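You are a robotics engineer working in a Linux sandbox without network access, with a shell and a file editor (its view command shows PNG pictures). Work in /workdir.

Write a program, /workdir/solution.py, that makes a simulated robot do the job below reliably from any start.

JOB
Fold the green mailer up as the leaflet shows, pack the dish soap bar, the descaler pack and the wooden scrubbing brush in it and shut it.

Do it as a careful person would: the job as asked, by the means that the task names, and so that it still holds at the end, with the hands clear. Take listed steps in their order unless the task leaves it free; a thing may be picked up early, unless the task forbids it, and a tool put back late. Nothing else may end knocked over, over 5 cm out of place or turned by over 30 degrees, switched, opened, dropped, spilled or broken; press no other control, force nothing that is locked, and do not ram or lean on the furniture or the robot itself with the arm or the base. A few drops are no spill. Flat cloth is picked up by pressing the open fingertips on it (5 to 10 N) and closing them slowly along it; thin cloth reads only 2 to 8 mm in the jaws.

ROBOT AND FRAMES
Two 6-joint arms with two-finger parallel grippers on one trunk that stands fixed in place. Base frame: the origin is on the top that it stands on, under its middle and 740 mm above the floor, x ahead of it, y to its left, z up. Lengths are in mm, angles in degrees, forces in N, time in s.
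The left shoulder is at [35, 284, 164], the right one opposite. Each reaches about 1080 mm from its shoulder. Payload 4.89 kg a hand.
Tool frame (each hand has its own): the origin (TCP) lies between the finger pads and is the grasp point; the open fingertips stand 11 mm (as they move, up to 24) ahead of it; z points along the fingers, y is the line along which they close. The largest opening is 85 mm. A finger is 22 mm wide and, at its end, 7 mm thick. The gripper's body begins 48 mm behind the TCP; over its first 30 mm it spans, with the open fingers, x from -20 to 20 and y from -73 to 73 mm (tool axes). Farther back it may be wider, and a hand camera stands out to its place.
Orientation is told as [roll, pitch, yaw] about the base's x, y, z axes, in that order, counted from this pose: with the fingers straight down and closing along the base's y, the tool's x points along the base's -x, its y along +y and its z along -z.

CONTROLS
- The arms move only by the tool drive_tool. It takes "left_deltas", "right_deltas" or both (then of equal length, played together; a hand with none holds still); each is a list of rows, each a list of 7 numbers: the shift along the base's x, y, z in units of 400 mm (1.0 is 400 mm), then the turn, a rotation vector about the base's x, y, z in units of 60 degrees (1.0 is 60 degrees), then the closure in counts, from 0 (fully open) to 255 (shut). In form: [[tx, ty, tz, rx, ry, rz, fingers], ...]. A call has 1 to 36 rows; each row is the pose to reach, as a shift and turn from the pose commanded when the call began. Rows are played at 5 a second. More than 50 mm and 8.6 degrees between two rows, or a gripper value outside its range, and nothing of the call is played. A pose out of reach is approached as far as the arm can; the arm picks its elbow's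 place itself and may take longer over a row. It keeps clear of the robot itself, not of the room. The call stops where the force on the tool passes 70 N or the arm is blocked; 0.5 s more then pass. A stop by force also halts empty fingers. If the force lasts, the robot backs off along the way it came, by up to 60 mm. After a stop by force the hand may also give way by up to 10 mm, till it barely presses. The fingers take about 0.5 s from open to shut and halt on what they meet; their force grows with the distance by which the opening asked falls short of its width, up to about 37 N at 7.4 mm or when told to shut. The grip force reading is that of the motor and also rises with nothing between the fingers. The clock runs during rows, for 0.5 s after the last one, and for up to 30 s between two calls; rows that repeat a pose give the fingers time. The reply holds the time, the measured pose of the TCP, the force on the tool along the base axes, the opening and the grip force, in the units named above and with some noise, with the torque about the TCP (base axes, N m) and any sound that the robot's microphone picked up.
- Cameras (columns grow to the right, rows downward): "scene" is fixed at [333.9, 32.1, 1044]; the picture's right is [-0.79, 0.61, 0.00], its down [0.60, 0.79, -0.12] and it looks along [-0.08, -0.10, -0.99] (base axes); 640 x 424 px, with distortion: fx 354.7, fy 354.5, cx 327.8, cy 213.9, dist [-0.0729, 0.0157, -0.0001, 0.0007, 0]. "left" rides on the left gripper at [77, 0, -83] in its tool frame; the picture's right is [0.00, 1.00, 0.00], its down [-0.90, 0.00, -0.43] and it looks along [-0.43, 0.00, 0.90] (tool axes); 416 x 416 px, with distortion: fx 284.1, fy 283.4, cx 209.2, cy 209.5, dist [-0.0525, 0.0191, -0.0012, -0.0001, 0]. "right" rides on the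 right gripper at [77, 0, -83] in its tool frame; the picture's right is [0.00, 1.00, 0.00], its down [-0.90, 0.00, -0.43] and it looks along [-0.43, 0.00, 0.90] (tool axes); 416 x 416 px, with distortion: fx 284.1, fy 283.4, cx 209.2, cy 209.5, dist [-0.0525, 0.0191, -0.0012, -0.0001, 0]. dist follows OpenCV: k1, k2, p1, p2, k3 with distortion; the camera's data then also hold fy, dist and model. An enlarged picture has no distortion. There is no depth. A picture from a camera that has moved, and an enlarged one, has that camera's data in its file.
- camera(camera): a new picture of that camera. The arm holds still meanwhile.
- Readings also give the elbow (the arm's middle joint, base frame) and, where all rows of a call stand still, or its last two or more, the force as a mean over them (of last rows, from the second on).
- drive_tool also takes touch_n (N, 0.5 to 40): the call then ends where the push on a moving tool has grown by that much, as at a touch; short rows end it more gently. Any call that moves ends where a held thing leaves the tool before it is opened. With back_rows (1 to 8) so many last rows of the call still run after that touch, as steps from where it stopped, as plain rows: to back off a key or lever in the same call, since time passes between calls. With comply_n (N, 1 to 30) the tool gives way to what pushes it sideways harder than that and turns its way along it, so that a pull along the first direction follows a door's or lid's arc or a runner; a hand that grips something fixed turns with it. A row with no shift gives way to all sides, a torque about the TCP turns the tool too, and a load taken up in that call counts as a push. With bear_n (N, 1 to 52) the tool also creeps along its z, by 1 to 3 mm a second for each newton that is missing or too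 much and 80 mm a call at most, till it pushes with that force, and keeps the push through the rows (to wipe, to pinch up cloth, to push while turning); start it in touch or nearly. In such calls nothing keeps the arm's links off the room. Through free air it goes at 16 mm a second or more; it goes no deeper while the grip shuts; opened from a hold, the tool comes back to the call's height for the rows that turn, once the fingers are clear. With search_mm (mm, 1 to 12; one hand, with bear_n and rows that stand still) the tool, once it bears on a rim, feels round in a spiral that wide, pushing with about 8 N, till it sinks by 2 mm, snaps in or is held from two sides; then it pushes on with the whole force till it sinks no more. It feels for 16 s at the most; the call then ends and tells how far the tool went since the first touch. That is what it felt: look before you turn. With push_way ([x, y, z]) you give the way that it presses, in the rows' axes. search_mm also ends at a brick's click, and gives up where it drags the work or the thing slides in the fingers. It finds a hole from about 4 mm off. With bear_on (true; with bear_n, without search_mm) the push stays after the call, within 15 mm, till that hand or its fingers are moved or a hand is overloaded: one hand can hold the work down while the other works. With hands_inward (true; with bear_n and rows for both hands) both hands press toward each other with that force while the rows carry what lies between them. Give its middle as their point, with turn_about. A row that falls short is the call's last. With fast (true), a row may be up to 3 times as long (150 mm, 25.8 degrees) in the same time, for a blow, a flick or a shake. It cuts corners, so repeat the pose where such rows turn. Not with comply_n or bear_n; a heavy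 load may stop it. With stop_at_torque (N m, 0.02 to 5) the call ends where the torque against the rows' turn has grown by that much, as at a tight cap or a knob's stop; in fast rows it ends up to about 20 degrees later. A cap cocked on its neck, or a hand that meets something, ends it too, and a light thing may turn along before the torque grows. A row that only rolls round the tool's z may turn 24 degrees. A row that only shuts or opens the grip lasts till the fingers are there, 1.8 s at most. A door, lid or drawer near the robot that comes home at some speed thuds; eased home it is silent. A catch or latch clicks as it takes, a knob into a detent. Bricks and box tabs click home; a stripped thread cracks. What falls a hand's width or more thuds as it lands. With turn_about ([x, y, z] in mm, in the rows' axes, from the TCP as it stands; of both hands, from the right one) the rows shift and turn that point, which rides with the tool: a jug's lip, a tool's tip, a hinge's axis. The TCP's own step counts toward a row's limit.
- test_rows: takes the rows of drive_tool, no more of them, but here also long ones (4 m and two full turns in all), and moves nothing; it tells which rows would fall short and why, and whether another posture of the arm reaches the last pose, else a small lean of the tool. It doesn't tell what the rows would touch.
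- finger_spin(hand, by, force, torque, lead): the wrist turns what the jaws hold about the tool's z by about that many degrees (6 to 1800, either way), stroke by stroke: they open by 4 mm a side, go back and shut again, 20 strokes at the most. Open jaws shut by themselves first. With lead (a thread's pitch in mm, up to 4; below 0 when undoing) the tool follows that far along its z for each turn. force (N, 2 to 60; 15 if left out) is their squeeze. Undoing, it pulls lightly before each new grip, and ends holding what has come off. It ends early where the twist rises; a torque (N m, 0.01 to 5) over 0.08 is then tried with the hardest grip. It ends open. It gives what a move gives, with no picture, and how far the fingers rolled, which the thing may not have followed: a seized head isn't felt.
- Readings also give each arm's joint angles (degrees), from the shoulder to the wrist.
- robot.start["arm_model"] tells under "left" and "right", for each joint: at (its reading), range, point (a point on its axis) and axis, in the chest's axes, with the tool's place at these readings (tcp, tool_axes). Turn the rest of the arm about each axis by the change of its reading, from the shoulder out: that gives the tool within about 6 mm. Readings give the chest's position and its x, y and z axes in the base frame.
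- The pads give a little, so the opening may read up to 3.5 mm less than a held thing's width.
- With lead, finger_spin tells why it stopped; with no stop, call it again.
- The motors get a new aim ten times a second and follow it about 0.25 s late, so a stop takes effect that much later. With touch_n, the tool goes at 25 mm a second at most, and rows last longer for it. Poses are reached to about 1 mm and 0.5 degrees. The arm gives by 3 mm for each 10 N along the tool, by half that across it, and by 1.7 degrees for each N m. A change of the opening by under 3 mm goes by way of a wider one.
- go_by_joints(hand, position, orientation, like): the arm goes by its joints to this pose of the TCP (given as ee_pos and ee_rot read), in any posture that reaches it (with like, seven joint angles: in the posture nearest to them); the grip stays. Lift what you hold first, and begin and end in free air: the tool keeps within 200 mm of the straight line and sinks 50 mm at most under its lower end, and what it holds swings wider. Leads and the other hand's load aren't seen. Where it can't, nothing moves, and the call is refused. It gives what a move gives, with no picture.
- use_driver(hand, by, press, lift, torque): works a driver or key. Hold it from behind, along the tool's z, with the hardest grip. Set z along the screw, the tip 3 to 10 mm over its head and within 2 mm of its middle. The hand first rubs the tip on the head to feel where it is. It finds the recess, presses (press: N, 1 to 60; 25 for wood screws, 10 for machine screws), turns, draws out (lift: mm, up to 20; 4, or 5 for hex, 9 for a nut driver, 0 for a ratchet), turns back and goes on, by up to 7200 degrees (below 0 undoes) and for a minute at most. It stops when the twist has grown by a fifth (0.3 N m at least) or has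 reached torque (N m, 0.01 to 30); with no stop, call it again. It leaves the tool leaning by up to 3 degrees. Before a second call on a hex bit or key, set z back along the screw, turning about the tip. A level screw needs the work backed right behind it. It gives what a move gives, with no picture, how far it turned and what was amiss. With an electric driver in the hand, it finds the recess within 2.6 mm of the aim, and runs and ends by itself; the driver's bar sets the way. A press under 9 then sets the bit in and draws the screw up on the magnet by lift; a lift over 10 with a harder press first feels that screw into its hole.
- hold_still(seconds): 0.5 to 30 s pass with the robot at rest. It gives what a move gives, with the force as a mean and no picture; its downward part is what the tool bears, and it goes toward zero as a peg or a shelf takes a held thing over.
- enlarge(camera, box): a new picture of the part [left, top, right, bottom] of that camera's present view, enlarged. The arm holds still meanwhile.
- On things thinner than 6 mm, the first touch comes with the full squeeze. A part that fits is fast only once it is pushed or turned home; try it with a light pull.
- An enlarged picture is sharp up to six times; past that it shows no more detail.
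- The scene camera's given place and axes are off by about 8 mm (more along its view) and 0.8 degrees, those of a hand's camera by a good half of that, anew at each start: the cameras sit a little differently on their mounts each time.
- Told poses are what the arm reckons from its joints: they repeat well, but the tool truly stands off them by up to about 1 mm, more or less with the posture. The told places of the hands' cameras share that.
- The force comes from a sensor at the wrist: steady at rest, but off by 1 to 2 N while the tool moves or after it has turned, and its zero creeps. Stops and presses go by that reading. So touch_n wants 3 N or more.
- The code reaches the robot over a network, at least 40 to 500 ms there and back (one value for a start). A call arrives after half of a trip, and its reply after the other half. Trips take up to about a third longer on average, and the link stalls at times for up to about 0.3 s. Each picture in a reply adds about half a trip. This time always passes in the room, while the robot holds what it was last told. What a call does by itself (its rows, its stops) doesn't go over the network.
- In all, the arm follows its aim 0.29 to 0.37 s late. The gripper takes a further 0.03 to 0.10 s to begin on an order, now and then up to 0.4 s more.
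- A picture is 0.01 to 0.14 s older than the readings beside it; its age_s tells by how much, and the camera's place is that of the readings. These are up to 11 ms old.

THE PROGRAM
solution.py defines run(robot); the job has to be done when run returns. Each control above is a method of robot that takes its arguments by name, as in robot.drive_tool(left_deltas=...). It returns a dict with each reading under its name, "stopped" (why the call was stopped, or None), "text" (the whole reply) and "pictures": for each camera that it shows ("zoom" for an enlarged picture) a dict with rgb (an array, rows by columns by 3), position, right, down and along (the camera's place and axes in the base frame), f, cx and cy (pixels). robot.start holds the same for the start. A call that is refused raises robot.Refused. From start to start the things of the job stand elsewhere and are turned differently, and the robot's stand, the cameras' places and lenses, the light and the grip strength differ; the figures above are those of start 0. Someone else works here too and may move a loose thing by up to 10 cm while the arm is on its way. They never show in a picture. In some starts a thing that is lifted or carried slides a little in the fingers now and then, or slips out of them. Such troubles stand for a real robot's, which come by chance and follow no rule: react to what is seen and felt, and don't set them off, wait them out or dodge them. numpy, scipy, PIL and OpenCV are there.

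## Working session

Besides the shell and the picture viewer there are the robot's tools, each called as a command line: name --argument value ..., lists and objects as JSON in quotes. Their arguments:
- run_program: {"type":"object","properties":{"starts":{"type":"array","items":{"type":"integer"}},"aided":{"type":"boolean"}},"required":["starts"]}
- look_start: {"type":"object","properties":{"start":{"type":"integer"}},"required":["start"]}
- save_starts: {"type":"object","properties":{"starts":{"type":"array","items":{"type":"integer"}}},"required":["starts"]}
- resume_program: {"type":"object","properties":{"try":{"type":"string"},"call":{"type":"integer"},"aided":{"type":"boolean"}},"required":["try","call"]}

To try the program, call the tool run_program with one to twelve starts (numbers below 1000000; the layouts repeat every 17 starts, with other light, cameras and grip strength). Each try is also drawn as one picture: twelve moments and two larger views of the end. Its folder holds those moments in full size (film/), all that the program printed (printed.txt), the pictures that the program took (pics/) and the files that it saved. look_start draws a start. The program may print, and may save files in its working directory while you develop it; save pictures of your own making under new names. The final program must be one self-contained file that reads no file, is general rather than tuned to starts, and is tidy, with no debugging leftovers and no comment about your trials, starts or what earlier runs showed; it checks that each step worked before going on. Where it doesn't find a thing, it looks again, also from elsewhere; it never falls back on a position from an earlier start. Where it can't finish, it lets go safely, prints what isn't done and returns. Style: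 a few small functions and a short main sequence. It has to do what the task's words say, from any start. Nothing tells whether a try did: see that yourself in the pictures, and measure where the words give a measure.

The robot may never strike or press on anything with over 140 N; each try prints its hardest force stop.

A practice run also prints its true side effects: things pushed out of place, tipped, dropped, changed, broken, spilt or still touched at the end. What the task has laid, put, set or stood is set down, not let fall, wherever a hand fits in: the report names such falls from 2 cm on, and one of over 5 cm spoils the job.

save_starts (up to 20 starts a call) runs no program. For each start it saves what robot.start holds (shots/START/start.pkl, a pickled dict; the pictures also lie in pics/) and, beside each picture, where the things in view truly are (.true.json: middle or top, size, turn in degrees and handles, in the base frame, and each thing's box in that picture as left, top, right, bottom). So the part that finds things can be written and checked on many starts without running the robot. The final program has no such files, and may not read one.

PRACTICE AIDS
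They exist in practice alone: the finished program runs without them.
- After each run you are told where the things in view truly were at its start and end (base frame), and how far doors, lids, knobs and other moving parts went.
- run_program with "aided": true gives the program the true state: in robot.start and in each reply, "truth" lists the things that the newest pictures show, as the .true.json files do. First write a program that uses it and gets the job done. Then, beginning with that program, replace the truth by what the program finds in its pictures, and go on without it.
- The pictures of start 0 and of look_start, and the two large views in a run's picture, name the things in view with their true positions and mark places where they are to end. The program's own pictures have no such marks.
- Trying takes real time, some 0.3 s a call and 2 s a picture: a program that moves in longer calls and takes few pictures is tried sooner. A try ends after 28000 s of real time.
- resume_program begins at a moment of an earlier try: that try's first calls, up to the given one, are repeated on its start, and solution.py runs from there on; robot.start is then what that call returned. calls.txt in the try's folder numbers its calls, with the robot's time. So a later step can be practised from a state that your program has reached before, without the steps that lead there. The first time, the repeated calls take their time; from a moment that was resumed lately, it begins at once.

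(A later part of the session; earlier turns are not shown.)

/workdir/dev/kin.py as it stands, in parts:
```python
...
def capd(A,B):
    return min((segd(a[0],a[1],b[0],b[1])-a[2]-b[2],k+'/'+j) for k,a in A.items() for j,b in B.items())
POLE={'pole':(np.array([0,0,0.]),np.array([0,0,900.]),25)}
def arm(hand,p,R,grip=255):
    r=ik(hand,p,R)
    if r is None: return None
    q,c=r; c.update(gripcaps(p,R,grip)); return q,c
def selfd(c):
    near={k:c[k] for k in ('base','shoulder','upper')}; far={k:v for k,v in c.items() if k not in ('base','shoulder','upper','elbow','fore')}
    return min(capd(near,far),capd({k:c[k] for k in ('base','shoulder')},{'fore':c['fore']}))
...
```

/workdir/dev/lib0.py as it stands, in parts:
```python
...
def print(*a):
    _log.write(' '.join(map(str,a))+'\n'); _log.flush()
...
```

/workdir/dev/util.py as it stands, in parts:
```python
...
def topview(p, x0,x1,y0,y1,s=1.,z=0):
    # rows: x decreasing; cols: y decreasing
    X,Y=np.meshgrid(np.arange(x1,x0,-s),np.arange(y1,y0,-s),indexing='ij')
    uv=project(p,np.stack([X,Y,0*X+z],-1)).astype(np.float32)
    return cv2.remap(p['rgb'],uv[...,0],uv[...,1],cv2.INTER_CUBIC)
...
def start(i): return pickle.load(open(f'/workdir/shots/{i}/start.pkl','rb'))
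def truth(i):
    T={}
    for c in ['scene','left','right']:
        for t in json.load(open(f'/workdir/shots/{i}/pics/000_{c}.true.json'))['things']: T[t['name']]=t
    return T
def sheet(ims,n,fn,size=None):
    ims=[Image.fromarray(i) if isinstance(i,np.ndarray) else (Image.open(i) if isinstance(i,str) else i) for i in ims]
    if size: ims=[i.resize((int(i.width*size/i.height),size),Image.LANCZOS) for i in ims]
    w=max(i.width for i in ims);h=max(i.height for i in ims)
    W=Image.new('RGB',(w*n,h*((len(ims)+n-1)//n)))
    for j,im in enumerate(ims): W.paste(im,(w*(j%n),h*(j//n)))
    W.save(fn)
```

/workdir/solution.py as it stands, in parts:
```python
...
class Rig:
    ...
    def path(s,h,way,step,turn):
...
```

```bash
cd /workdir/dev && cat > cal.py <<'E'
import pickle,re
from kin import *
T=pickle.load(open('../runs/009_start4/tests.pkl','rb'))
print(T[0][1].keys()); print(T[0][1]['text'][:600]); print(T[2][1]['text'][:700])
for k in range(3):
  print('--',k)
  for i in range(k,150,3):
    P,r=T[i]; t=r['text']
    m=re.search(r'would fall short: row (\d+).*?\(row \d+: (.*?);',t,re.S)
    if not m: n=36;why='ok'
    else: n=int(m[1]);why=m[2][-14:]
    def ev(j):
        a=arm('right',*P['right'][j])
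        if a is None: return 'noik'
        o=[selfd(a[1]),capd(a[1],POLE)]
        l=arm('left',*(P['left'][j] if k==2 else (np.array([420,200,150.]),np.diag([-1.,1,-1]))))
        o.append(capd(a[1],l[1])); d,n=min(o); return f'{d:.0f} {n}'
    print(i,n,why,'|',ev(max(n-2,0)),'|',ev(n-1))
E
python cal.py
```

```text
dict_keys(['stopped', 'text', 'right hand would fall short', 'pictures'])
right hand would fall short: row 29, 30, 31, 32, 33, 34, 35, 36 (row 29: the arm would meet the robot's body; short by 10.0 mm and 2.0 degrees; no clear posture reaches the last pose from here)
left hand would fall short: row 25, 26 (row 25: the arm would meet the other arm; short by 8.0 mm and 1.0 degrees; no clear posture reaches the last pose from here; it does with the tool turned by [-10.0, -9.0, -7.0] degrees about the base axes)
-- 0
0 29 e robot's body | 28 shoulder/fin-1 | 15 shoulder/fin-1
3 27 e robot's body | 23 shoulder/cam | 15 shoulder/cam
6 30 e robot's body | 28 shoulder/link1 | 20 shoulder/link1
9 32 e robot's body | 35 shoulder/cam | 28 shoulder/link1
12 28 e robot's body | 34 shoulder/link1 | 24 shoulder/link1
15 24 e robot's body | 18 shoulder/link1 | 1 shoulder/link1
18 34 e robot's body | 21 shoulder/cam | 16 shoulder/cam
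21 28 e robot's body | 27 shoulder/link1 | 18 shoulder/link1
24 21 e robot's body | 19 shoulder/cam | 7 shoulder/cam
27 36 ok | 38 base/cam | 39 base/cam
30 31 e robot's body | 29 shoulder/link1 | 20 shoulder/link1
33 26 e robot's body | 29 shoulder/link-1 | 19 shoulder/link-1
36 33 e robot's body | 20 shoulder/link-1 | 14 shoulder/link-1
39 32 e robot's body | 14 shoulder/cam | 11 shoulder/cam
42 32 e robot's body | 20 shoulder/cam | 12 shoulder/cam
45 36 ok | 26 shoulder/fin1 | 17 shoulder/fin1
48 23 e robot's body | 32 shoulder/cam | 24 shoulder/cam
51 36 ok | 40 shoulder/link1 | 33 shoulder/link1
54 31 e robot's body | 18 shoulder/cam | 13 shoulder/cam
57 20 e robot's body | 26 shoulder/cam | 14 shoulder/cam
60 31 e robot's body | 5 shoulder/cam | -2 shoulder/cam
63 22 e robot's body | 8 shoulder/cam | -7 shoulder/cam
66 24 e robot's body | 16 shoulder/cam | 7 shoulder/cam
69 18 e robot's body | 40 base/w1 | 28 base/w1
72 25 e robot's body | 36 base/w1 | 28 base/w1
75 36 e robot's body | 36 shoulder/link-1 | 30 shoulder/link-1
78 22 e robot's body | 15 shoulder/cam | 4 shoulder/cam
81 23 e robot's body | 20 shoulder/cam | 10 shoulder/cam
84 27 e robot's body | 19 shoulder/cam | 13 shoulder/cam
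87 22 e robot's body | 25 shoulder/cam | 15 shoulder/cam
90 27 e robot's body | 27 shoulder/cam | 22 shoulder/fin-1
93 19 e robot's body | 45 base/w1 | 33 base/w1
96 30 e robot's body | 35 shoulder/link-1 | 26 shoulder/link-1
99 28 e robot's body | 27 shoulder/cam | 17 shoulder/link1
102 34 e robot's body | 28 shoulder/fin1 | 21 shoulder/fin1
105 35 e robot's body | 25 shoulder/link-1 | 17 shoulder/link-1
108 28 e robot's body | 18 shoulder/cam | 11 shoulder/cam
111 26 e robot's body | 20 shoulder/link1 | 9 shoulder/link1
114 28 e robot's body | 26 shoulder/link1 | 15 shoulder/link1
117 28 e robot's body | 34 shoulder/link1 | 22 shoulder/link1
120 30 e robot's body | 12 shoulder/cam | 5 shoulder/cam
123 34 e robot's body | 19 shoulder/cam | 12 shoulder/cam
126 36 ok | 33 shoulder/link-1 | 37 shoulder/link-1
129 21 e robot's body | 11 shoulder/cam | -4 shoulder/cam
132 30 e robot's body | 22 shoulder/cam | 14 shoulder/cam
135 26 e robot's body | 29 shoulder/cam | 23 shoulder/fin-1
138 29 e robot's body | 26 shoulder/fin1 | 16 shoulder/fin1
141 36 ok | 34 shoulder/fin-1 | 28 shoulder/fin-1
144 36 ok | 47 shoulder/fin1 | 40 shoulder/fin1
147 30 e robot's body | 34 shoulder/link-1 | 24 shoulder/link-1
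-- 1
1 29  the other arm | 20 link1/shoulder | 5 link1/shoulder
4 30  the other arm | 6 cam/upper | -7 cam/upper
7 32  the other arm | 35 link1/upper | 24 link1/shoulder
10 28  the other arm | 4 cam/shoulder | -9 cam/shoulder
13 31 e robot's body | 35 fin1/pole | 22 fin1/pole
16 34  the other arm | -9 w2/pole | -1 w2/pole
19 36  the other arm | 4 cam/upper | -10 cam/upper
22 28  the other arm | -28 w2/pole | -23 w2/pole
25 36 ok | -0 w2/pole | -7 w2/pole
28 34 e robot's body | -10 cam/pole | -5 cam/pole
31 35 e robot's body | -9 cam/pole | -3 box/pole
34 27  the other arm | 8 w2/pole | 2 link1/upper
37 28 e robot's body | -20 cam/pole | -30 cam/pole
40 36 ok | 44 link-1/pole | 44 w2/pole
43 36 ok | -18 w2/pole | -27 w2/pole
46 36 e robot's body | -17 body/pole | -28 body/pole
49 36 ok | -8 cam/pole | -10 cam/pole
52 36 ok | -39 cam/pole | -32 cam/pole
55 25  the other arm | 16 w3/w2 | 14 w3/w2
58 32 e robot's body | -34 cam/pole | -24 cam/pole
61 36 ok | 4 cam/pole | 5 cam/pole
64 36 ok | 24 link-1/pole | 18 link-1/pole
67 29 e robot's body | -39 w3/pole | -51 w3/pole
70 27 e robot's body | -18 cam/pole | -31 cam/pole
73 32  the other arm | 11 cam/shoulder | -1 cam/shoulder
76 30  the other arm | 14 w3/upper | -4 w3/upper
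79 33 e robot's body | -33 w2/pole | -25 w2/pole
82 27  the other arm | -3 w2/pole | -6 w2/pole
85 32 e robot's body | -33 w2/pole | -23 w2/pole
88 36 ok | -35 w2/pole | -45 w2/pole
91 36 ok | 65 cam/pole | 63 cam/pole
94 32 e robot's body | -13 link-1/pole | -27 link-1/pole
97 32 e robot's body | -14 cam/pole | -19 cam/pole
100 30  the other arm | -5 link1/upper | -23 link1/upper
103 31  the other arm | -16 w2/pole | -24 w2/pole
106 27  the other arm | 10 cam/upper | -7 cam/upper
109 34  the other arm | 14 link1/shoulder | -0 link1/shoulder
112 36 ok | 42 body/pole | 32 body/pole
115 36  the other arm | -11 w2/pole | -5 w2/pole
118 36 ok | -47 w2/pole | -58 w2/pole
121 32  the other arm | 12 w2/pole | 4 cam/shoulder
124 25 e robot's body | -20 cam/pole | -34 cam/pole
127 32 e robot's body | -34 w2/pole | -43 w2/pole
130 36 ok | -54 w1/pole | -47 w1/pole
133 36  the other arm | -9 w2/pole | -9 link1/upper
136 33  the other arm | 9 cam/shoulder | -4 cam/shoulder
139 26  the other arm | 22 cam/shoulder | 10 cam/shoulder
142 25  the other arm | 15 link1/shoulder | -3 link1/shoulder
145 31 e robot's body | -41 w2/pole | -52 w2/pole
148 28 e robot's body | -54 w2/pole | -60 w2/pole
-- 2
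2 25  the other arm | -10 cam/box | -25 cam/box
5 28  the other arm | -12 w2/w2 | -22 w2/w2
8 36 ok | -24 body/link1 | -24 body/link1
11 36 ok | -37 body/link-1 | -31 body/body
14 23  the other arm | 1 w2/w3 | -12 w2/w3
17 36 ok | -58 w2/w2 | -50 w2/w3
20 30  the other arm | -31 body/link-1 | -38 body/link-1
23 31  the other arm | -5 link1/fin-1 | -5 link1/fin-1
26 36 ok | -47 cam/body | -50 cam/body
29 26  the other arm | -17 link1/link-1 | -16 w2/w2
32 23  the other arm | -11 cam/cam | -21 cam/cam
35 36 ok | -49 body/body | -55 body/body
38 36 ok | -50 w2/w3 | -42 w2/body
41 36 ok | -36 body/fin-1 | -32 body/fin-1
44 34  the other arm | -24 w3/cam | -31 w3/cam
47 36 ok | -40 w3/w2 | -41 body/body
50 31  the other arm | -4 w2/w3 | -13 w2/w3
53 36 ok | -52 w2/body | -43 w2/body
56 36 ok | -31 body/cam | -37 body/cam
59 36 ok | -7 body/box | -11 body/link1
62 36 ok | 9 body/fin-1 | -0 body/fin-1
65 26  the other arm | -1 w3/w2 | -11 w3/w2
68 33  the other arm | -35 body/link-1 | -42 body/link-1
71 36 ok | -23 link1/body | -33 link1/body
74 22  the other arm | -2 w2/w2 | -15 w2/w2
77 36 ok | -23 cam/box | -25 cam/box
80 36 ok | -32 cam/box | -39 cam/box
83 21  the other arm | 6 w2/w2 | -8 w2/w2
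86 36 ok | -14 body/link1 | -25 body/link1
89 27  the other arm | -28 cam/body | -32 cam/body
92 32  the other arm | -34 body/cam | -26 body/box
95 30  the other arm | -22 box/cam | -29 box/cam
98 36 ok | -53 w2/w3 | -61 w2/w3
101 36 ok | -76 w1/w3 | -74 fore/w2
104 36 ok | -43 box/body | -47 box/body
107 36 ok | -32 body/link-1 | -34 body/link-1
110 36 ok | -75 w2/w2 | -75 w2/w2
113 31  the other arm | -23 box/body | -27 box/body
116 33  the other arm | -14 box/box | -22 box/box
119 36 ok | -40 w2/body | -34 w1/box
122 36 ok | -39 body/box | -41 body/box
125 36 ok | -4 link1/fin1 | 2 w3/cam
128 36 ok | -74 w2/w2 | -77 w2/w2
131 23  the other arm | -8 body/cam | -23 body/cam
134 36 ok | -12 body/link-1 | -15 body/link-1
137 36 ok | -73 fore/w2 | -69 fore/w2
140 33  the other arm | -48 body/cam | -38 body/cam
143 36 ok | -35 w3/cam | -31 w3/box
146 28  the other arm | -33 cam/body | -38 cam/body
149 29  the other arm | -0 w3/cam | -11 w3/cam
```

```bash
cd /workdir/dev && cat > cal2.py <<'E'
import pickle,re
from kin import *
T=pickle.load(open('../runs/009_start4/tests.pkl','rb'))
D=np.diag([-1.,1,-1])
L0=arm('left',np.array([420,200,150.]),D)[1]; R0=arm('right',np.array([420,-200,150.]),D)[1]
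def first(t,h):
    m=re.search(h+r' hand would fall short: row (\d+).*?\(row \d+: (.*?);',t,re.S)
    return (int(m[1]),m[2][-10:]) if m else (37,'ok')
for i in range(1,150,3):
    P,r=T[i]; n,why=first(r['text'],'right')
    if 'arm' in why: continue
    o=[]
    for H in (50,150,250,400):
        pole={'p':(np.zeros(3),np.array([0,0,H*1.]),25)}
        d=[capd(arm('right',*P['right'][j])[1],pole)[0] for j in range(min(n,36))]
        o.append(f'{min(d[:n-1]):.0f}/{d[-1]:.0f}')
    a=arm('right',*P['right'][min(n,36)-1])
    print(i,n,why,o,'%.0f %s'%selfd(a[1]),P['right'][min(n,36)-1][0].round())
for i in range(2,150,3):
    P,r=T[i]; o=[]
    for h,O in (('left',R0),('right',L0)):
        n,why=first(r['text'],h)
        d=[capd(arm(h,*P[h][j])[1],O) for j in range(min(n,36))]
        o.append(f'{h} {n} {min(d[:n-1])[0]:.0f}/{d[-1][0]:.0f} {d[-1][1]}')
    print(i,o)
E
python cal2.py
```

```text
13 31 bot's body ['35/22', '35/22', '35/22', '35/22'] 190 upper/w2 [ 64. -14.  64.]
25 37 ok ['168/173', '107/114', '34/43', '-2/-2'] 277 upper/w2 [ 86. 138. 195.]
28 34 bot's body ['49/46', '19/14', '-11/-5', '-11/-5'] 120 upper/w2 [ -2. -55. 129.]
31 35 bot's body ['188/195', '99/101', '34/31', '-40/-3'] 254 upper/w2 [ -8. -62. 286.]
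37 28 bot's body ['71/58', '-2/-9', '-20/-30', '-20/-30'] 164 upper/w2 [ 76. -48.  86.]
40 37 ok ['123/131', '78/85', '44/47', '44/44'] 268 upper/w2 [ 48. 116. 176.]
43 37 ok ['57/57', '-2/-2', '-23/-23', '-27/-27'] 243 upper/w2 [ 71.  -8. 125.]
46 36 bot's body ['40/34', '-6/-16', '-17/-28', '-17/-28'] 109 upper/w2 [ 40.  23. 107.]
49 37 ok ['97/97', '46/46', '3/3', '-10/-10'] 251 upper/w2 [ 76.  39. 169.]
52 37 ok ['173/179', '77/80', '-13/-13', '-39/-31'] 228 upper/w2 [  3. -25. 277.]
58 32 bot's body ['132/130', '46/40', '23/12', '-36/-24'] 209 upper/w2 [ 23. -44. 223.]
61 37 ok ['138/141', '68/70', '50/53', '4/5'] 288 upper/w2 [ 45.  86. 215.]
64 37 ok ['131/131', '66/66', '22/22', '18/18'] 265 upper/w2 [ 93.  35. 202.]
67 29 bot's body ['95/93', '-3/-2', '-29/-24', '-39/-51'] 204 upper/w2 [101.  77. 133.]
70 27 bot's body ['74/69', '-13/-26', '-18/-31', '-18/-31'] 205 upper/w2 [101.  -8.  77.]
79 33 bot's body ['105/102', '20/18', '-4/-6', '-37/-25'] 276 upper/w2 [108.  69. 109.]
85 32 bot's body ['36/35', '-3/22', '-14/22', '-38/-23'] 274 upper/w2 [35. 67. 70.]
88 37 ok ['185/204', '105/121', '58/73', '10/10'] 285 upper/w2 [ 30. 103. 280.]
91 37 ok ['99/99', '78/78', '63/63', '63/63'] 286 upper/w2 [115.  79.  87.]
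94 32 bot's body ['43/46', '-12/-23', '-13/-27', '-13/-27'] 188 upper/w2 [ 21.  63. 111.]
97 32 bot's body ['69/65', '-12/-18', '-14/-19', '-14/-19'] 152 upper/w2 [ 58. -94.  69.]
112 37 ok ['119/119', '55/55', '37/37', '32/32'] 193 shoulder/cam [ 50. -73. 193.]
118 37 ok ['152/168', '61/77', '13/27', '-35/-35'] 284 upper/w2 [ -6.  63. 259.]
124 25 bot's body ['77/71', '-13/-26', '-20/-34', '-20/-34'] 166 upper/w2 [112.  20. 102.]
127 32 bot's body ['65/55', '31/19', '-10/-21', '-34/-43'] 171 upper/w2 [100. -68.  82.]
130 37 ok ['166/176', '88/95', '43/60', '-36/-11'] 289 upper/w2 [ 36.  89. 254.]
145 31 bot's body ['47/46', '-15/-19', '-30/-34', '-41/-52'] 256 upper/w2 [46. 68. 67.]
148 28 bot's body ['82/72', '7/2', '-14/-26', '-54/-60'] 217 upper/w2 [ 82.   1. 131.]
2 ['left 25 46/37 w3/w2', 'right 37 197/197 cam/link-1']
5 ['left 28 103/100 link-1/link1', 'right 27 200/197 w2/link-1']
8 ['left 37 -7/-7 w3/w3', 'right 37 162/162 cam/link-1']
11 ['left 37 111/111 link-1/link1', 'right 37 126/126 cam/link-1']
14 ['left 23 151/144 w2/w3', 'right 24 195/190 w2/cam']
17 ['left 37 -0/-0 w3/cam', 'right 37 184/184 w2/link-1']
20 ['left 30 30/24 link-1/link1', 'right 31 207/203 w2/link-1']
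23 ['left 31 49/45 body/link1', 'right 32 249/250 w3/link-1']
26 ['left 37 38/38 cam/cam', 'right 37 238/238 cam/link-1']
29 ['left 26 92/85 w2/w3', 'right 27 223/223 link1/link-1']
32 ['left 23 80/70 w3/w2', 'right 24 226/223 cam/link-1']
35 ['left 37 102/102 body/cam', 'right 37 218/218 w2/cam']
38 ['left 37 -5/-5 w3/w2', 'right 37 166/166 w2/link-1']
41 ['left 37 31/31 link-1/link1', 'right 37 120/120 w2/link-1']
44 ['left 37 18/18 w2/w3', 'right 34 188/185 cam/link-1']
47 ['left 37 37/37 w2/link1', 'right 37 137/137 w2/link-1']
50 ['left 31 153/152 body/cam', 'right 32 209/208 w2/cam']
53 ['left 37 66/66 link-1/cam', 'right 37 204/204 w2/cam']
56 ['left 37 79/79 cam/cam', 'right 37 229/230 link1/link-1']
59 ['left 37 32/32 cam/link1', 'right 37 224/224 w2/link-1']
62 ['left 37 78/78 link-1/cam', 'right 37 268/326 body/link-1']
65 ['left 26 91/83 w2/w2', 'right 27 243/244 link1/link-1']
68 ['left 33 61/55 link-1/link1', 'right 37 161/161 link1/link-1']
71 ['left 37 94/94 w3/link1', 'right 37 65/65 cam/link-1']
74 ['left 22 66/56 w3/w2', 'right 23 244/244 link1/link-1']
77 ['left 37 170/170 link-1/cam', 'right 37 209/213 link1/link-1']
80 ['left 37 7/7 w3/w2', 'right 37 249/251 link1/link-1']
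83 ['left 21 81/70 w2/w3', 'right 22 240/237 w2/w3']
86 ['left 37 189/189 link1/cam', 'right 37 215/215 w2/cam']
89 ['left 27 51/43 body/link1', 'right 29 187/185 cam/link-1']
92 ['left 32 29/22 w3/w3', 'right 37 169/169 cam/link-1']
95 ['left 30 92/90 cam/cam', 'right 30 256/271 body/link-1']
98 ['left 37 74/74 w3/link1', 'right 37 124/124 w3/link-1']
101 ['left 37 -6/-4 w3/cam', 'right 37 179/179 w2/cam']
104 ['left 37 145/145 w3/link1', 'right 37 74/74 w2/link-1']
107 ['left 37 107/107 body/link1', 'right 37 195/195 link-1/link-1']
110 ['left 37 -18/-18 w2/body', 'right 37 189/189 w2/link-1']
113 ['left 37 83/83 body/link1', 'right 31 158/153 w2/link-1']
116 ['left 33 123/121 link-1/link1', 'right 34 186/185 link1/link-1']
119 ['left 37 137/137 link-1/link1', 'right 37 52/52 w3/cam']
122 ['left 37 -26/-26 w3/cam', 'right 37 259/295 link1/link-1']
125 ['left 37 24/24 w2/w3', 'right 37 173/173 link1/link-1']
128 ['left 37 83/83 w3/link1', 'right 37 42/42 w2/link-1']
131 ['left 23 68/57 w2/w3', 'right 37 206/206 w2/link-1']
134 ['left 37 184/189 link-1/link1', 'right 37 184/184 w2/cam']
137 ['left 37 -6/-6 w3/w2', 'right 37 69/69 w2/cam']
140 ['left 33 27/22 w3/cam', 'right 37 263/295 link1/link-1']
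143 ['left 37 61/61 cam/cam', 'right 37 187/187 w3/link-1']
146 ['left 28 72/65 body/link1', 'right 29 186/184 cam/link-1']
149 ['left 29 107/101 cam/link1', 'right 30 182/178 w3/link-1']
```

```bash
cd /workdir/dev && python -c "
from util import *
for i in range(17):
    s=start(i); print(i,s['left_ee_pos'],s['left_ee_rot'],s['right_ee_pos'],s['right_ee_rot'],s['chest position'])
T=truth(0)
for k in ['green mailer lid','green mailer tuck flap','green mailer right inner wall']: print(T[k])
import pickle
T=pickle.load(open('../runs/009_start4/tests.pkl','rb'))
for i in (8,110,128,43): print(T[i][1]['text'][:400])
ims=[]
for i in (0,5,14,15):
    p=start(i)['pictures']['scene']; ims.append(topview(p,-150,200,-550,100,1.))
    for (x,y) in ((0,0),(60,-420)): cv2.circle(ims[-1],(100-y,200-x),3,(255,0,0),-1)
sheet(ims,2,'a.png')
"
```

```text
0 [525.1, 196.7, 300.5] [0.0, 0.0, 0.0] [524.3, -200.5, 304.9] [0.0, 0.0, -0.1] [-0.1, -0.1, 163.9]
1 [598.0, 411.5, 330.4] [0.1, 0.1, 0.0] [530.7, -182.2, 280.6] [0.0, 0.0, 0.0] [0.0, 0.1, 163.9]
2 [531.5, 177.3, 239.3] [0.0, 0.1, 0.0] [574.8, -314.0, 298.6] [0.0, 0.0, 0.0] [-0.0, 0.2, 163.9]
3 [480.4, 289.9, 326.9] [0.0, 0.0, 0.0] [583.8, -214.2, 260.0] [0.0, 0.0, 0.0] [0.1, -0.1, 164.0]
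4 [666.0, 442.5, 288.7] [0.0, 0.0, 0.0] [557.6, -62.1, 320.7] [0.0, -0.1, 0.1] [-0.0, -0.1, 163.9]
5 [543.8, 136.2, 328.1] [-0.1, 0.0, -0.1] [637.6, -322.5, 241.9] [0.1, -0.1, -0.1] [-0.0, 0.2, 164.2]
6 [557.9, 561.7, 234.5] [0.0, 0.0, 0.0] [554.7, -85.3, 290.4] [0.1, 0.0, 0.0] [0.1, 0.0, 163.9]
7 [635.4, 282.2, 254.4] [0.0, 0.0, 0.0] [604.0, -173.6, 300.7] [0.0, 0.0, 0.0] [0.3, -0.0, 164.0]
8 [672.8, 200.6, 239.8] [0.0, 0.0, 0.0] [621.7, -351.9, 277.8] [0.0, 0.2, 0.0] [-0.1, 0.1, 164.1]
9 [609.4, 397.5, 250.3] [-0.1, 0.0, 0.0] [553.3, -90.7, 280.1] [0.1, 0.0, 0.0] [-0.1, -0.1, 163.9]
10 [542.7, 145.7, 330.1] [0.0, 0.0, 0.0] [674.7, -445.1, 250.7] [0.0, 0.0, -0.1] [-0.2, -0.1, 163.9]
11 [597.1, 426.2, 340.8] [0.0, 0.0, 0.0] [556.3, -71.0, 290.0] [0.1, 0.0, 0.0] [-0.0, -0.1, 164.1]
12 [497.6, 373.4, 299.6] [0.0, 0.0, 0.0] [552.7, -101.2, 289.8] [0.2, -0.2, 0.1] [-0.0, 0.1, 164.0]
13 [576.3, 282.6, 341.8] [-0.1, -0.1, 0.0] [534.6, -170.3, 313.6] [0.1, -0.1, 0.0] [0.1, -0.2, 163.9]
14 [546.6, 127.0, 299.8] [0.0, 0.0, 0.0] [647.9, -318.8, 323.5] [0.0, 0.0, -0.2] [0.2, 0.0, 164.0]
15 [681.5, 308.7, 261.4] [0.0, 0.0, 0.0] [604.9, -225.7, 326.2] [-0.2, 0.0, 0.1] [0.1, 0.1, 164.0]
16 [541.1, 377.8, 247.5] [0.0, 0.0, 0.0] [556.7, -65.7, 294.9] [0.1, 0.0, 0.0] [0.1, -0.1, 164.0]Traceback (most recent call last):
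  File "<string>", line 6, in <module>
    for k in ['green mailer lid','green mailer tuck flap','green mailer right inner wall']: print(T[k])
                                                                                                  ~^^^
KeyError: 'green mailer lid'
```

View /workdir/dev/a.png

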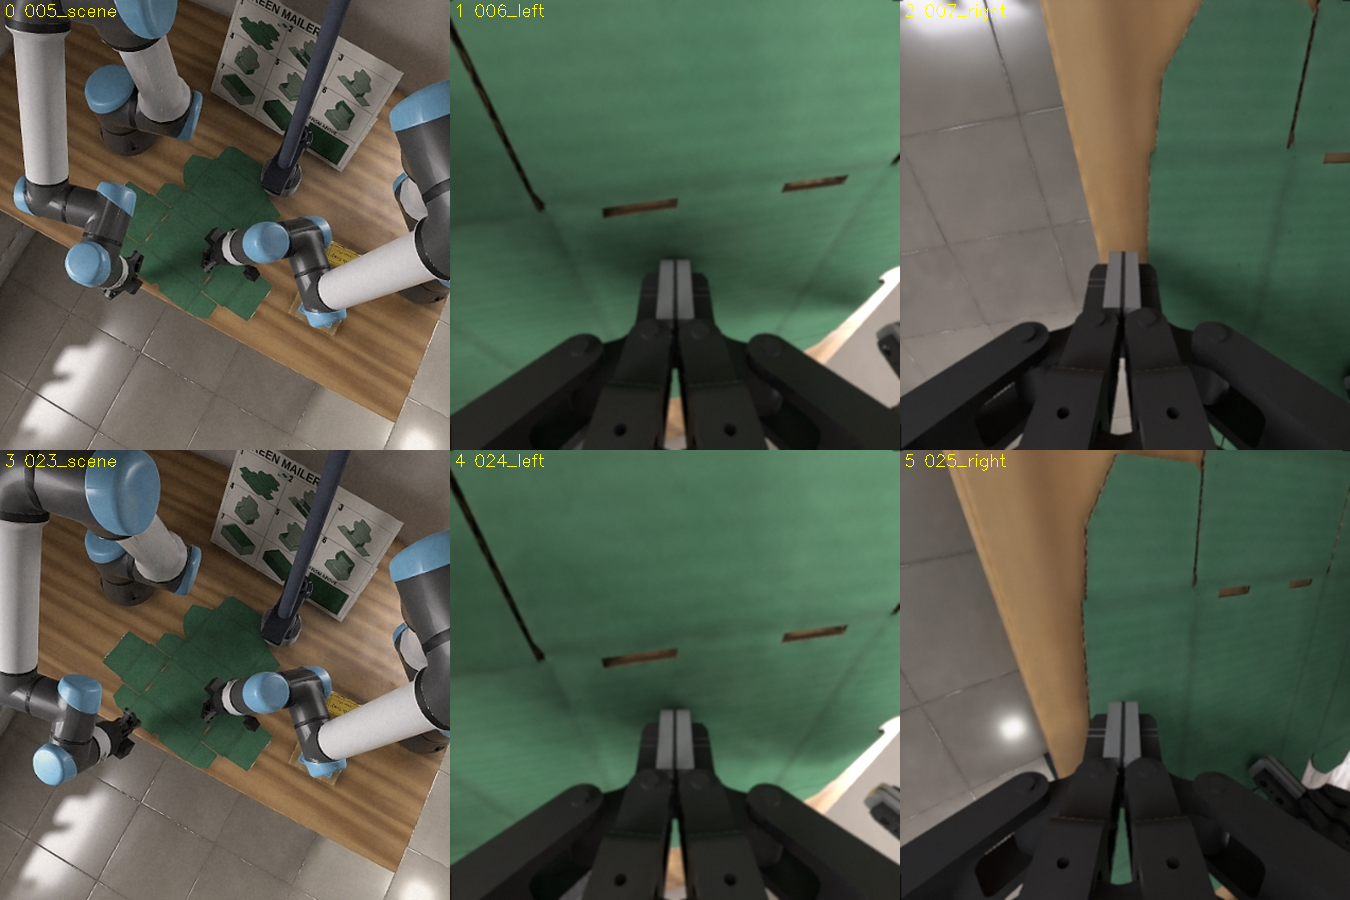

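```bash
cd /workdir/dev && python -c "
from util import *
for k,v in truth(16).items():
    if 'lid' in k or 'tuck' in k or 'right inner' in k: print(v)
import pickle
T=pickle.load(open('../runs/009_start4/tests.pkl','rb'))
for i in (8,110,43): print(T[i][1]['text'][:400])
ims=[]
for i in (0,5,14,15):
    p=start(i)['pictures']['scene']; print(p['position']); ims.append(topview(p,-150,200,-550,100,1.))
    for (x,y) in ((0,0),(60,-420)): cv2.circle(ims[-1],(100-y,200-x),3,(255,0,0),-1)
sheet(ims,2,'a.png')
"
```

```text
{'name': 'green mailer right inner wall', 'centre': [304.0, 69.0, 2.0], 'handles': [[308.0, 92.0, 2.0]], 'moves': 'turns', 'axis': [0.99, -0.16, 0.0], 'pivot': [299.0, 38.0, 2.0], 'now': 0.0, 'shut_open': [90.0, 0.0]}
every row is in reach
every row is in reach
every row is in reach
[ 333.9   32.1 1044. ]
[ 435.7    7.6 1092.8]
[388.2 183.9 997.4]
[ -37.6  -71.2 1060.5]
```

View /workdir/dev/a.png

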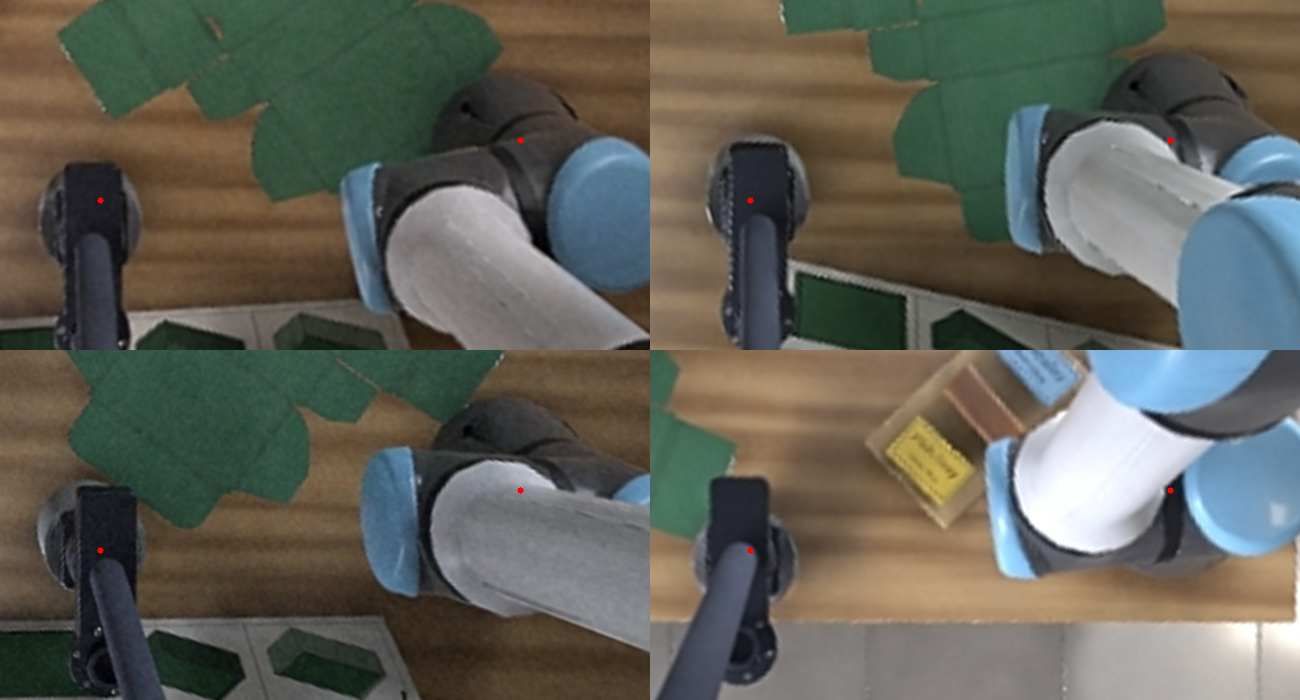

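```bash
cd /workdir/dev && cat > core.py <<'E'
import cv2
import numpy as np
from scipy.spatial.transform import Rotation

HANDS = ("left", "right")
SHOULDER = {"left": np.array([60.0, 420.0, 164.0]), "right": np.array([60.0, -420.0, 164.0])}
SIDE = {"left": 1, "right": -1}
X, Y, Z = np.eye(3)


class Failed(Exception):
    """A step did not work and cannot be put right."""


def turn(axis, degrees):
    return Rotation.from_rotvec(np.radians(degrees) * np.asarray(axis, float)).as_matrix()


def way(degrees):
    return np.array([np.cos(np.radians(degrees)), np.sin(np.radians(degrees))])


def bearing(vector):
    return np.degrees(np.arctan2(vector[1], vector[0]))


def wrap(degrees, period=360):
    return (degrees + period / 2) % period - period / 2


# A hand's pose is [x, y, z, lean_x, lean_y, heading, gap]: the point between the fingertips, the
# degrees that the wrist leans toward x and y, the direction of the camera's side, and the opening.

def tool_frame(pose):
    """The TCP and the tool's axes for a pose."""
    axes = turn([-pose[4], pose[3], 0], 1) @ turn(Z, pose[5]) @ np.diag([1.0, -1, -1])
    tip_ahead = np.sqrt(57 ** 2 - (max(pose[6], 0) / 2 - 5.5) ** 2) - 32.6
    return pose[:3] - tip_ahead * axes[:, 2], axes


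def unwind(hand, heading):
    """The same heading, counted so that no turn between two headings passes the wrist's stop."""
    middle = 180 - 30 * SIDE[hand]
    return middle + wrap(heading - middle)


class Arms:
    """Moves both hands through lists of poses and keeps the latest readings."""

    def __init__(self, robot):
        self.robot, self.reading = robot, robot.start
        self.pose, self.aim = {}, {}
        for hand in HANDS:
            self.adopt(hand, min(85.0, self.gap(hand)))

    def gap(self, hand):
        return self.reading[hand + "_finger_gap"]

    def force(self, hand):
        return np.array(self.reading[hand + "_contact_force"], float)

    def measured(self, hand):
        axes = Rotation.from_euler("xyz", self.reading[hand + "_ee_rot"], degrees=True).as_matrix()
        return np.array(self.reading[hand + "_ee_pos"], float), axes @ np.diag([-1.0, 1, -1])

    def adopt(self, hand, gap):
        """Take the measured pose as the commanded one."""
        tcp, axes = self.aim[hand] = self.measured(hand)
        up = -axes[:, 2]
        lean = way(bearing(up)) * np.degrees(np.arccos(np.clip(up[2], -1, 1)))
        heading = bearing(turn([lean[1], -lean[0], 0], 1) @ axes[:, 0])
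        pose = np.array([0, 0, 0, *lean, unwind(hand, heading), gap])
        pose[:3] = tcp - tool_frame(pose)[0]
        self.pose[hand] = pose

    def spread(self, paths, step):
        """Cut the paths into rows; the hands pass their n-th poses together."""
        rows = {hand: [self.pose[hand]] for hand in paths}
        for i in range(max(map(len, paths.values()))):
            legs = {hand: path[min(i, len(path) - 1)] - rows[hand][-1] for hand, path in paths.items()}
            count = max(max(np.linalg.norm(leg[:3]) / step, np.linalg.norm(leg[3:6]) / 7.0) for leg in legs.values())
            count = max(1, int(np.ceil(count - 1e-6)))
            for hand, leg in legs.items():
                rows[hand] += [rows[hand][-1] + leg * (k + 1) / count for k in range(count)]
        return {hand: poses[1:] for hand, poses in rows.items()}

    def row(self, hand, pose):
        (tcp, axes), (tcp0, axes0) = tool_frame(pose), self.aim[hand]
        spin = np.degrees(Rotation.from_matrix(axes @ axes0.T).as_rotvec())
        return [float(x) for x in (*(tcp - tcp0) / 400, *spin / 60, np.clip(255 - 3 * pose[6], 0, 255))]

    def move(self, paths, step=40, **options):
        """Follow the paths ({hand: [pose, ...]}) at `step` mm a row; False if the motion was stopped."""
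        rows = self.spread(paths, step)
        for first in range(0, max(map(len, rows.values())), 36):
            part = {hand: poses[first:first + 36] for hand, poses in rows.items()}
            deltas = {hand + "_deltas": [self.row(hand, p) for p in poses] for hand, poses in part.items()}
            self.reading = self.robot.drive_tool(**deltas, **options)
            for hand, poses in part.items():
                self.pose[hand], self.aim[hand] = poses[-1], tool_frame(poses[-1])
                if self.reading["stopped"]:
                    self.adopt(hand, poses[-1][6])
            if self.reading["stopped"]:
                return False
        return True

    def wait(self, seconds):
        self.reading = self.robot.hold_still(seconds=seconds)

    def picture(self, camera):
        return self.robot.camera(camera=camera)["pictures"][camera]


class Frame:
    """A place on the table with axes u and v; `flip` (1 or -1) tells on which side of v the u axis lies."""

    def __init__(self, origin, v_heading, flip):
        self.origin, self.v_heading, self.flip = np.array([*origin[:2], 0.0]), v_heading, flip
        self.axes = np.array([[*way(v_heading - 90 * flip), 0], [*way(v_heading), 0], Z]).T

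    def to_base(self, points):
        return np.asarray(points, float) @ self.axes.T + self.origin

    def from_base(self, points):
        return (np.asarray(points, float) - self.origin) @ self.axes

    def pose(self, hand, tip, lean=(0, 0), heading=0, gap=0):
        flat = self.axes[:2, :2]
        return np.array([*self.to_base(tip), *flat @ lean, unwind(hand, bearing(flat @ way(heading))), gap])
E
cat > spy.py <<'E'

# ---------------------------------------------------------------- dev only
np.set_printoptions(suppress=True, precision=1, linewidth=200)
_log = open('log.txt', 'w')
def log(*a):
    _log.write(' '.join(map(str, a)) + '\n'); _log.flush()
class Spy:
    def __init__(s, robot):
        s._r = robot; s.start = robot.start; s.Refused = robot.Refused; s.n = 0; s.T = {}; s.arms = None; s.F = None; s.tag = ''
        s.note(robot.start)
    def note(s, r):
        o = []
        for t in sorted(r.get('truth') or [], key=lambda t: t['name']):
            n = t['name']; s.T[n.replace('green mailer ', '')] = t
            if n == 'green mailer': o.append(f"box{[int(x) for x in t['centre']]},{t['yaw']:.0f},{t['tilt']:.0f}".replace(' ', ''))
            elif 'now' in t and abs(t['now']) > 0.5: o.append(''.join(w[0] for w in n.split()[2:]).upper() + f"{t['now']:.0f}")
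        return ' '.join(o)
    def frame(s, flip):
        t = s.T['green mailer']; s.F = Frame(t['centre'], t['yaw'] + 90, flip); return s.F
    def __getattr__(s, name):
        def call(**kw):
            import sys
            r = getattr(s._r, name)(**kw); s.n += 1; st = s.note(r); o = []
            f = sys._getframe(1); names = []
            while f and f.f_code.co_name != 'run':
                if f.f_code.co_name not in ('move', 'wait', 'picture', 'go', 'drive'): names.append(f.f_code.co_name)
                f = f.f_back
            M = s.F.axes if s.F else np.eye(3)
            if 'left_ee_pos' in r and s.arms:
                for h in HANDS:
                    e = ''
                    if h + '_deltas' in kw:
                        e = f"e{M.T @ (np.array(r[h + '_ee_pos']) - s.arms.aim[h][0] - 400 * np.array(kw[h + '_deltas'][-1][:3]))} g{r[h + '_finger_gap']} "
                    o.append(f"{h[0].upper()} {e}F{M.T @ r[h + '_contact_force']}")
            ex = [l for l in r['text'].split('\n') if not l.startswith(('left_', 'right_', 'time', 'chest', 'left joints allow', 'right joints allow'))] if name in ('drive_tool', 'hold_still') else ''
            log(' '.join(f"#{s.n} t{r.get('time', 0):.0f} {'<'.join(names[:2])} {s.tag} {kw.get('camera', '')} {' '.join(o)} | {st} {ex or ''} {r['stopped'] or ''}".split()))
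            return r
        return call
def variant(robot):
    return int(np.argmin(abs(np.array([427.8,462.7,448.3,453.4,444.1,453.9])-robot.start['pictures']['scene']['f'])))
E
cat > e7.py <<'E'
def run(robot):
    f=robot.start['pictures']['scene']['f']
    robot=Spy(robot); A=robot.arms=Arms(robot)
    flip=1 if robot.T['green mailer']['centre'][1]<0 else -1
    F=robot.frame(flip); near,far=('right','left')[::flip]
    def drag(h,F,G,at,depth,gap,head,lean=(0,0),step=12,n=3):
        hd=F.flip*(head-F.v_heading)+90
        def P(Fr,z):
            p=Fr.pose(h,(*at,z),heading=hd,gap=gap); p[3:5]=lean; return p
        A.move({h:[P(F,120),P(F,12)]}); A.move({h:[P(F,3-depth)]},step=5)
        for k in range(1,n+1):
            A.move({h:[P(F,3-depth)+(P(G,3-depth)-P(F,3-depth))*k/n]},step=step); robot.camera(camera=h)
        A.move({h:[P(G,100)]}); robot.camera(camera=h); robot.camera(camera='scene'); log('want',G.origin,G.v_heading-90)
    c=F.origin
    if abs(c[0]-273)<2:
        V=variant(robot); log('V',V)
        depth,gap=[(2,70),(5,70),(4,85)][V]
        drag(near,F,Frame((240,-215),145,1),(0,0),depth,gap,180)
        F=robot.frame(flip)
        drag(near,F,Frame((200,-120),150,1),(0,-30),depth,gap,180,step=25)
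    elif flip==1:
        drag(far,F,Frame((240,-215),145,1),(30,0),3,70,180)
    else:
        drag(near,F,Frame((100,200),F.v_heading-50,-1),(0,180),3,70,180)
        F=robot.frame(flip)
        drag(near,F,Frame((200,280),F.v_heading-50,-1),(0,130),3,70,180)
E
cat core.py spy.py e7.py > ../solution.py
```

```text
(no output)
```

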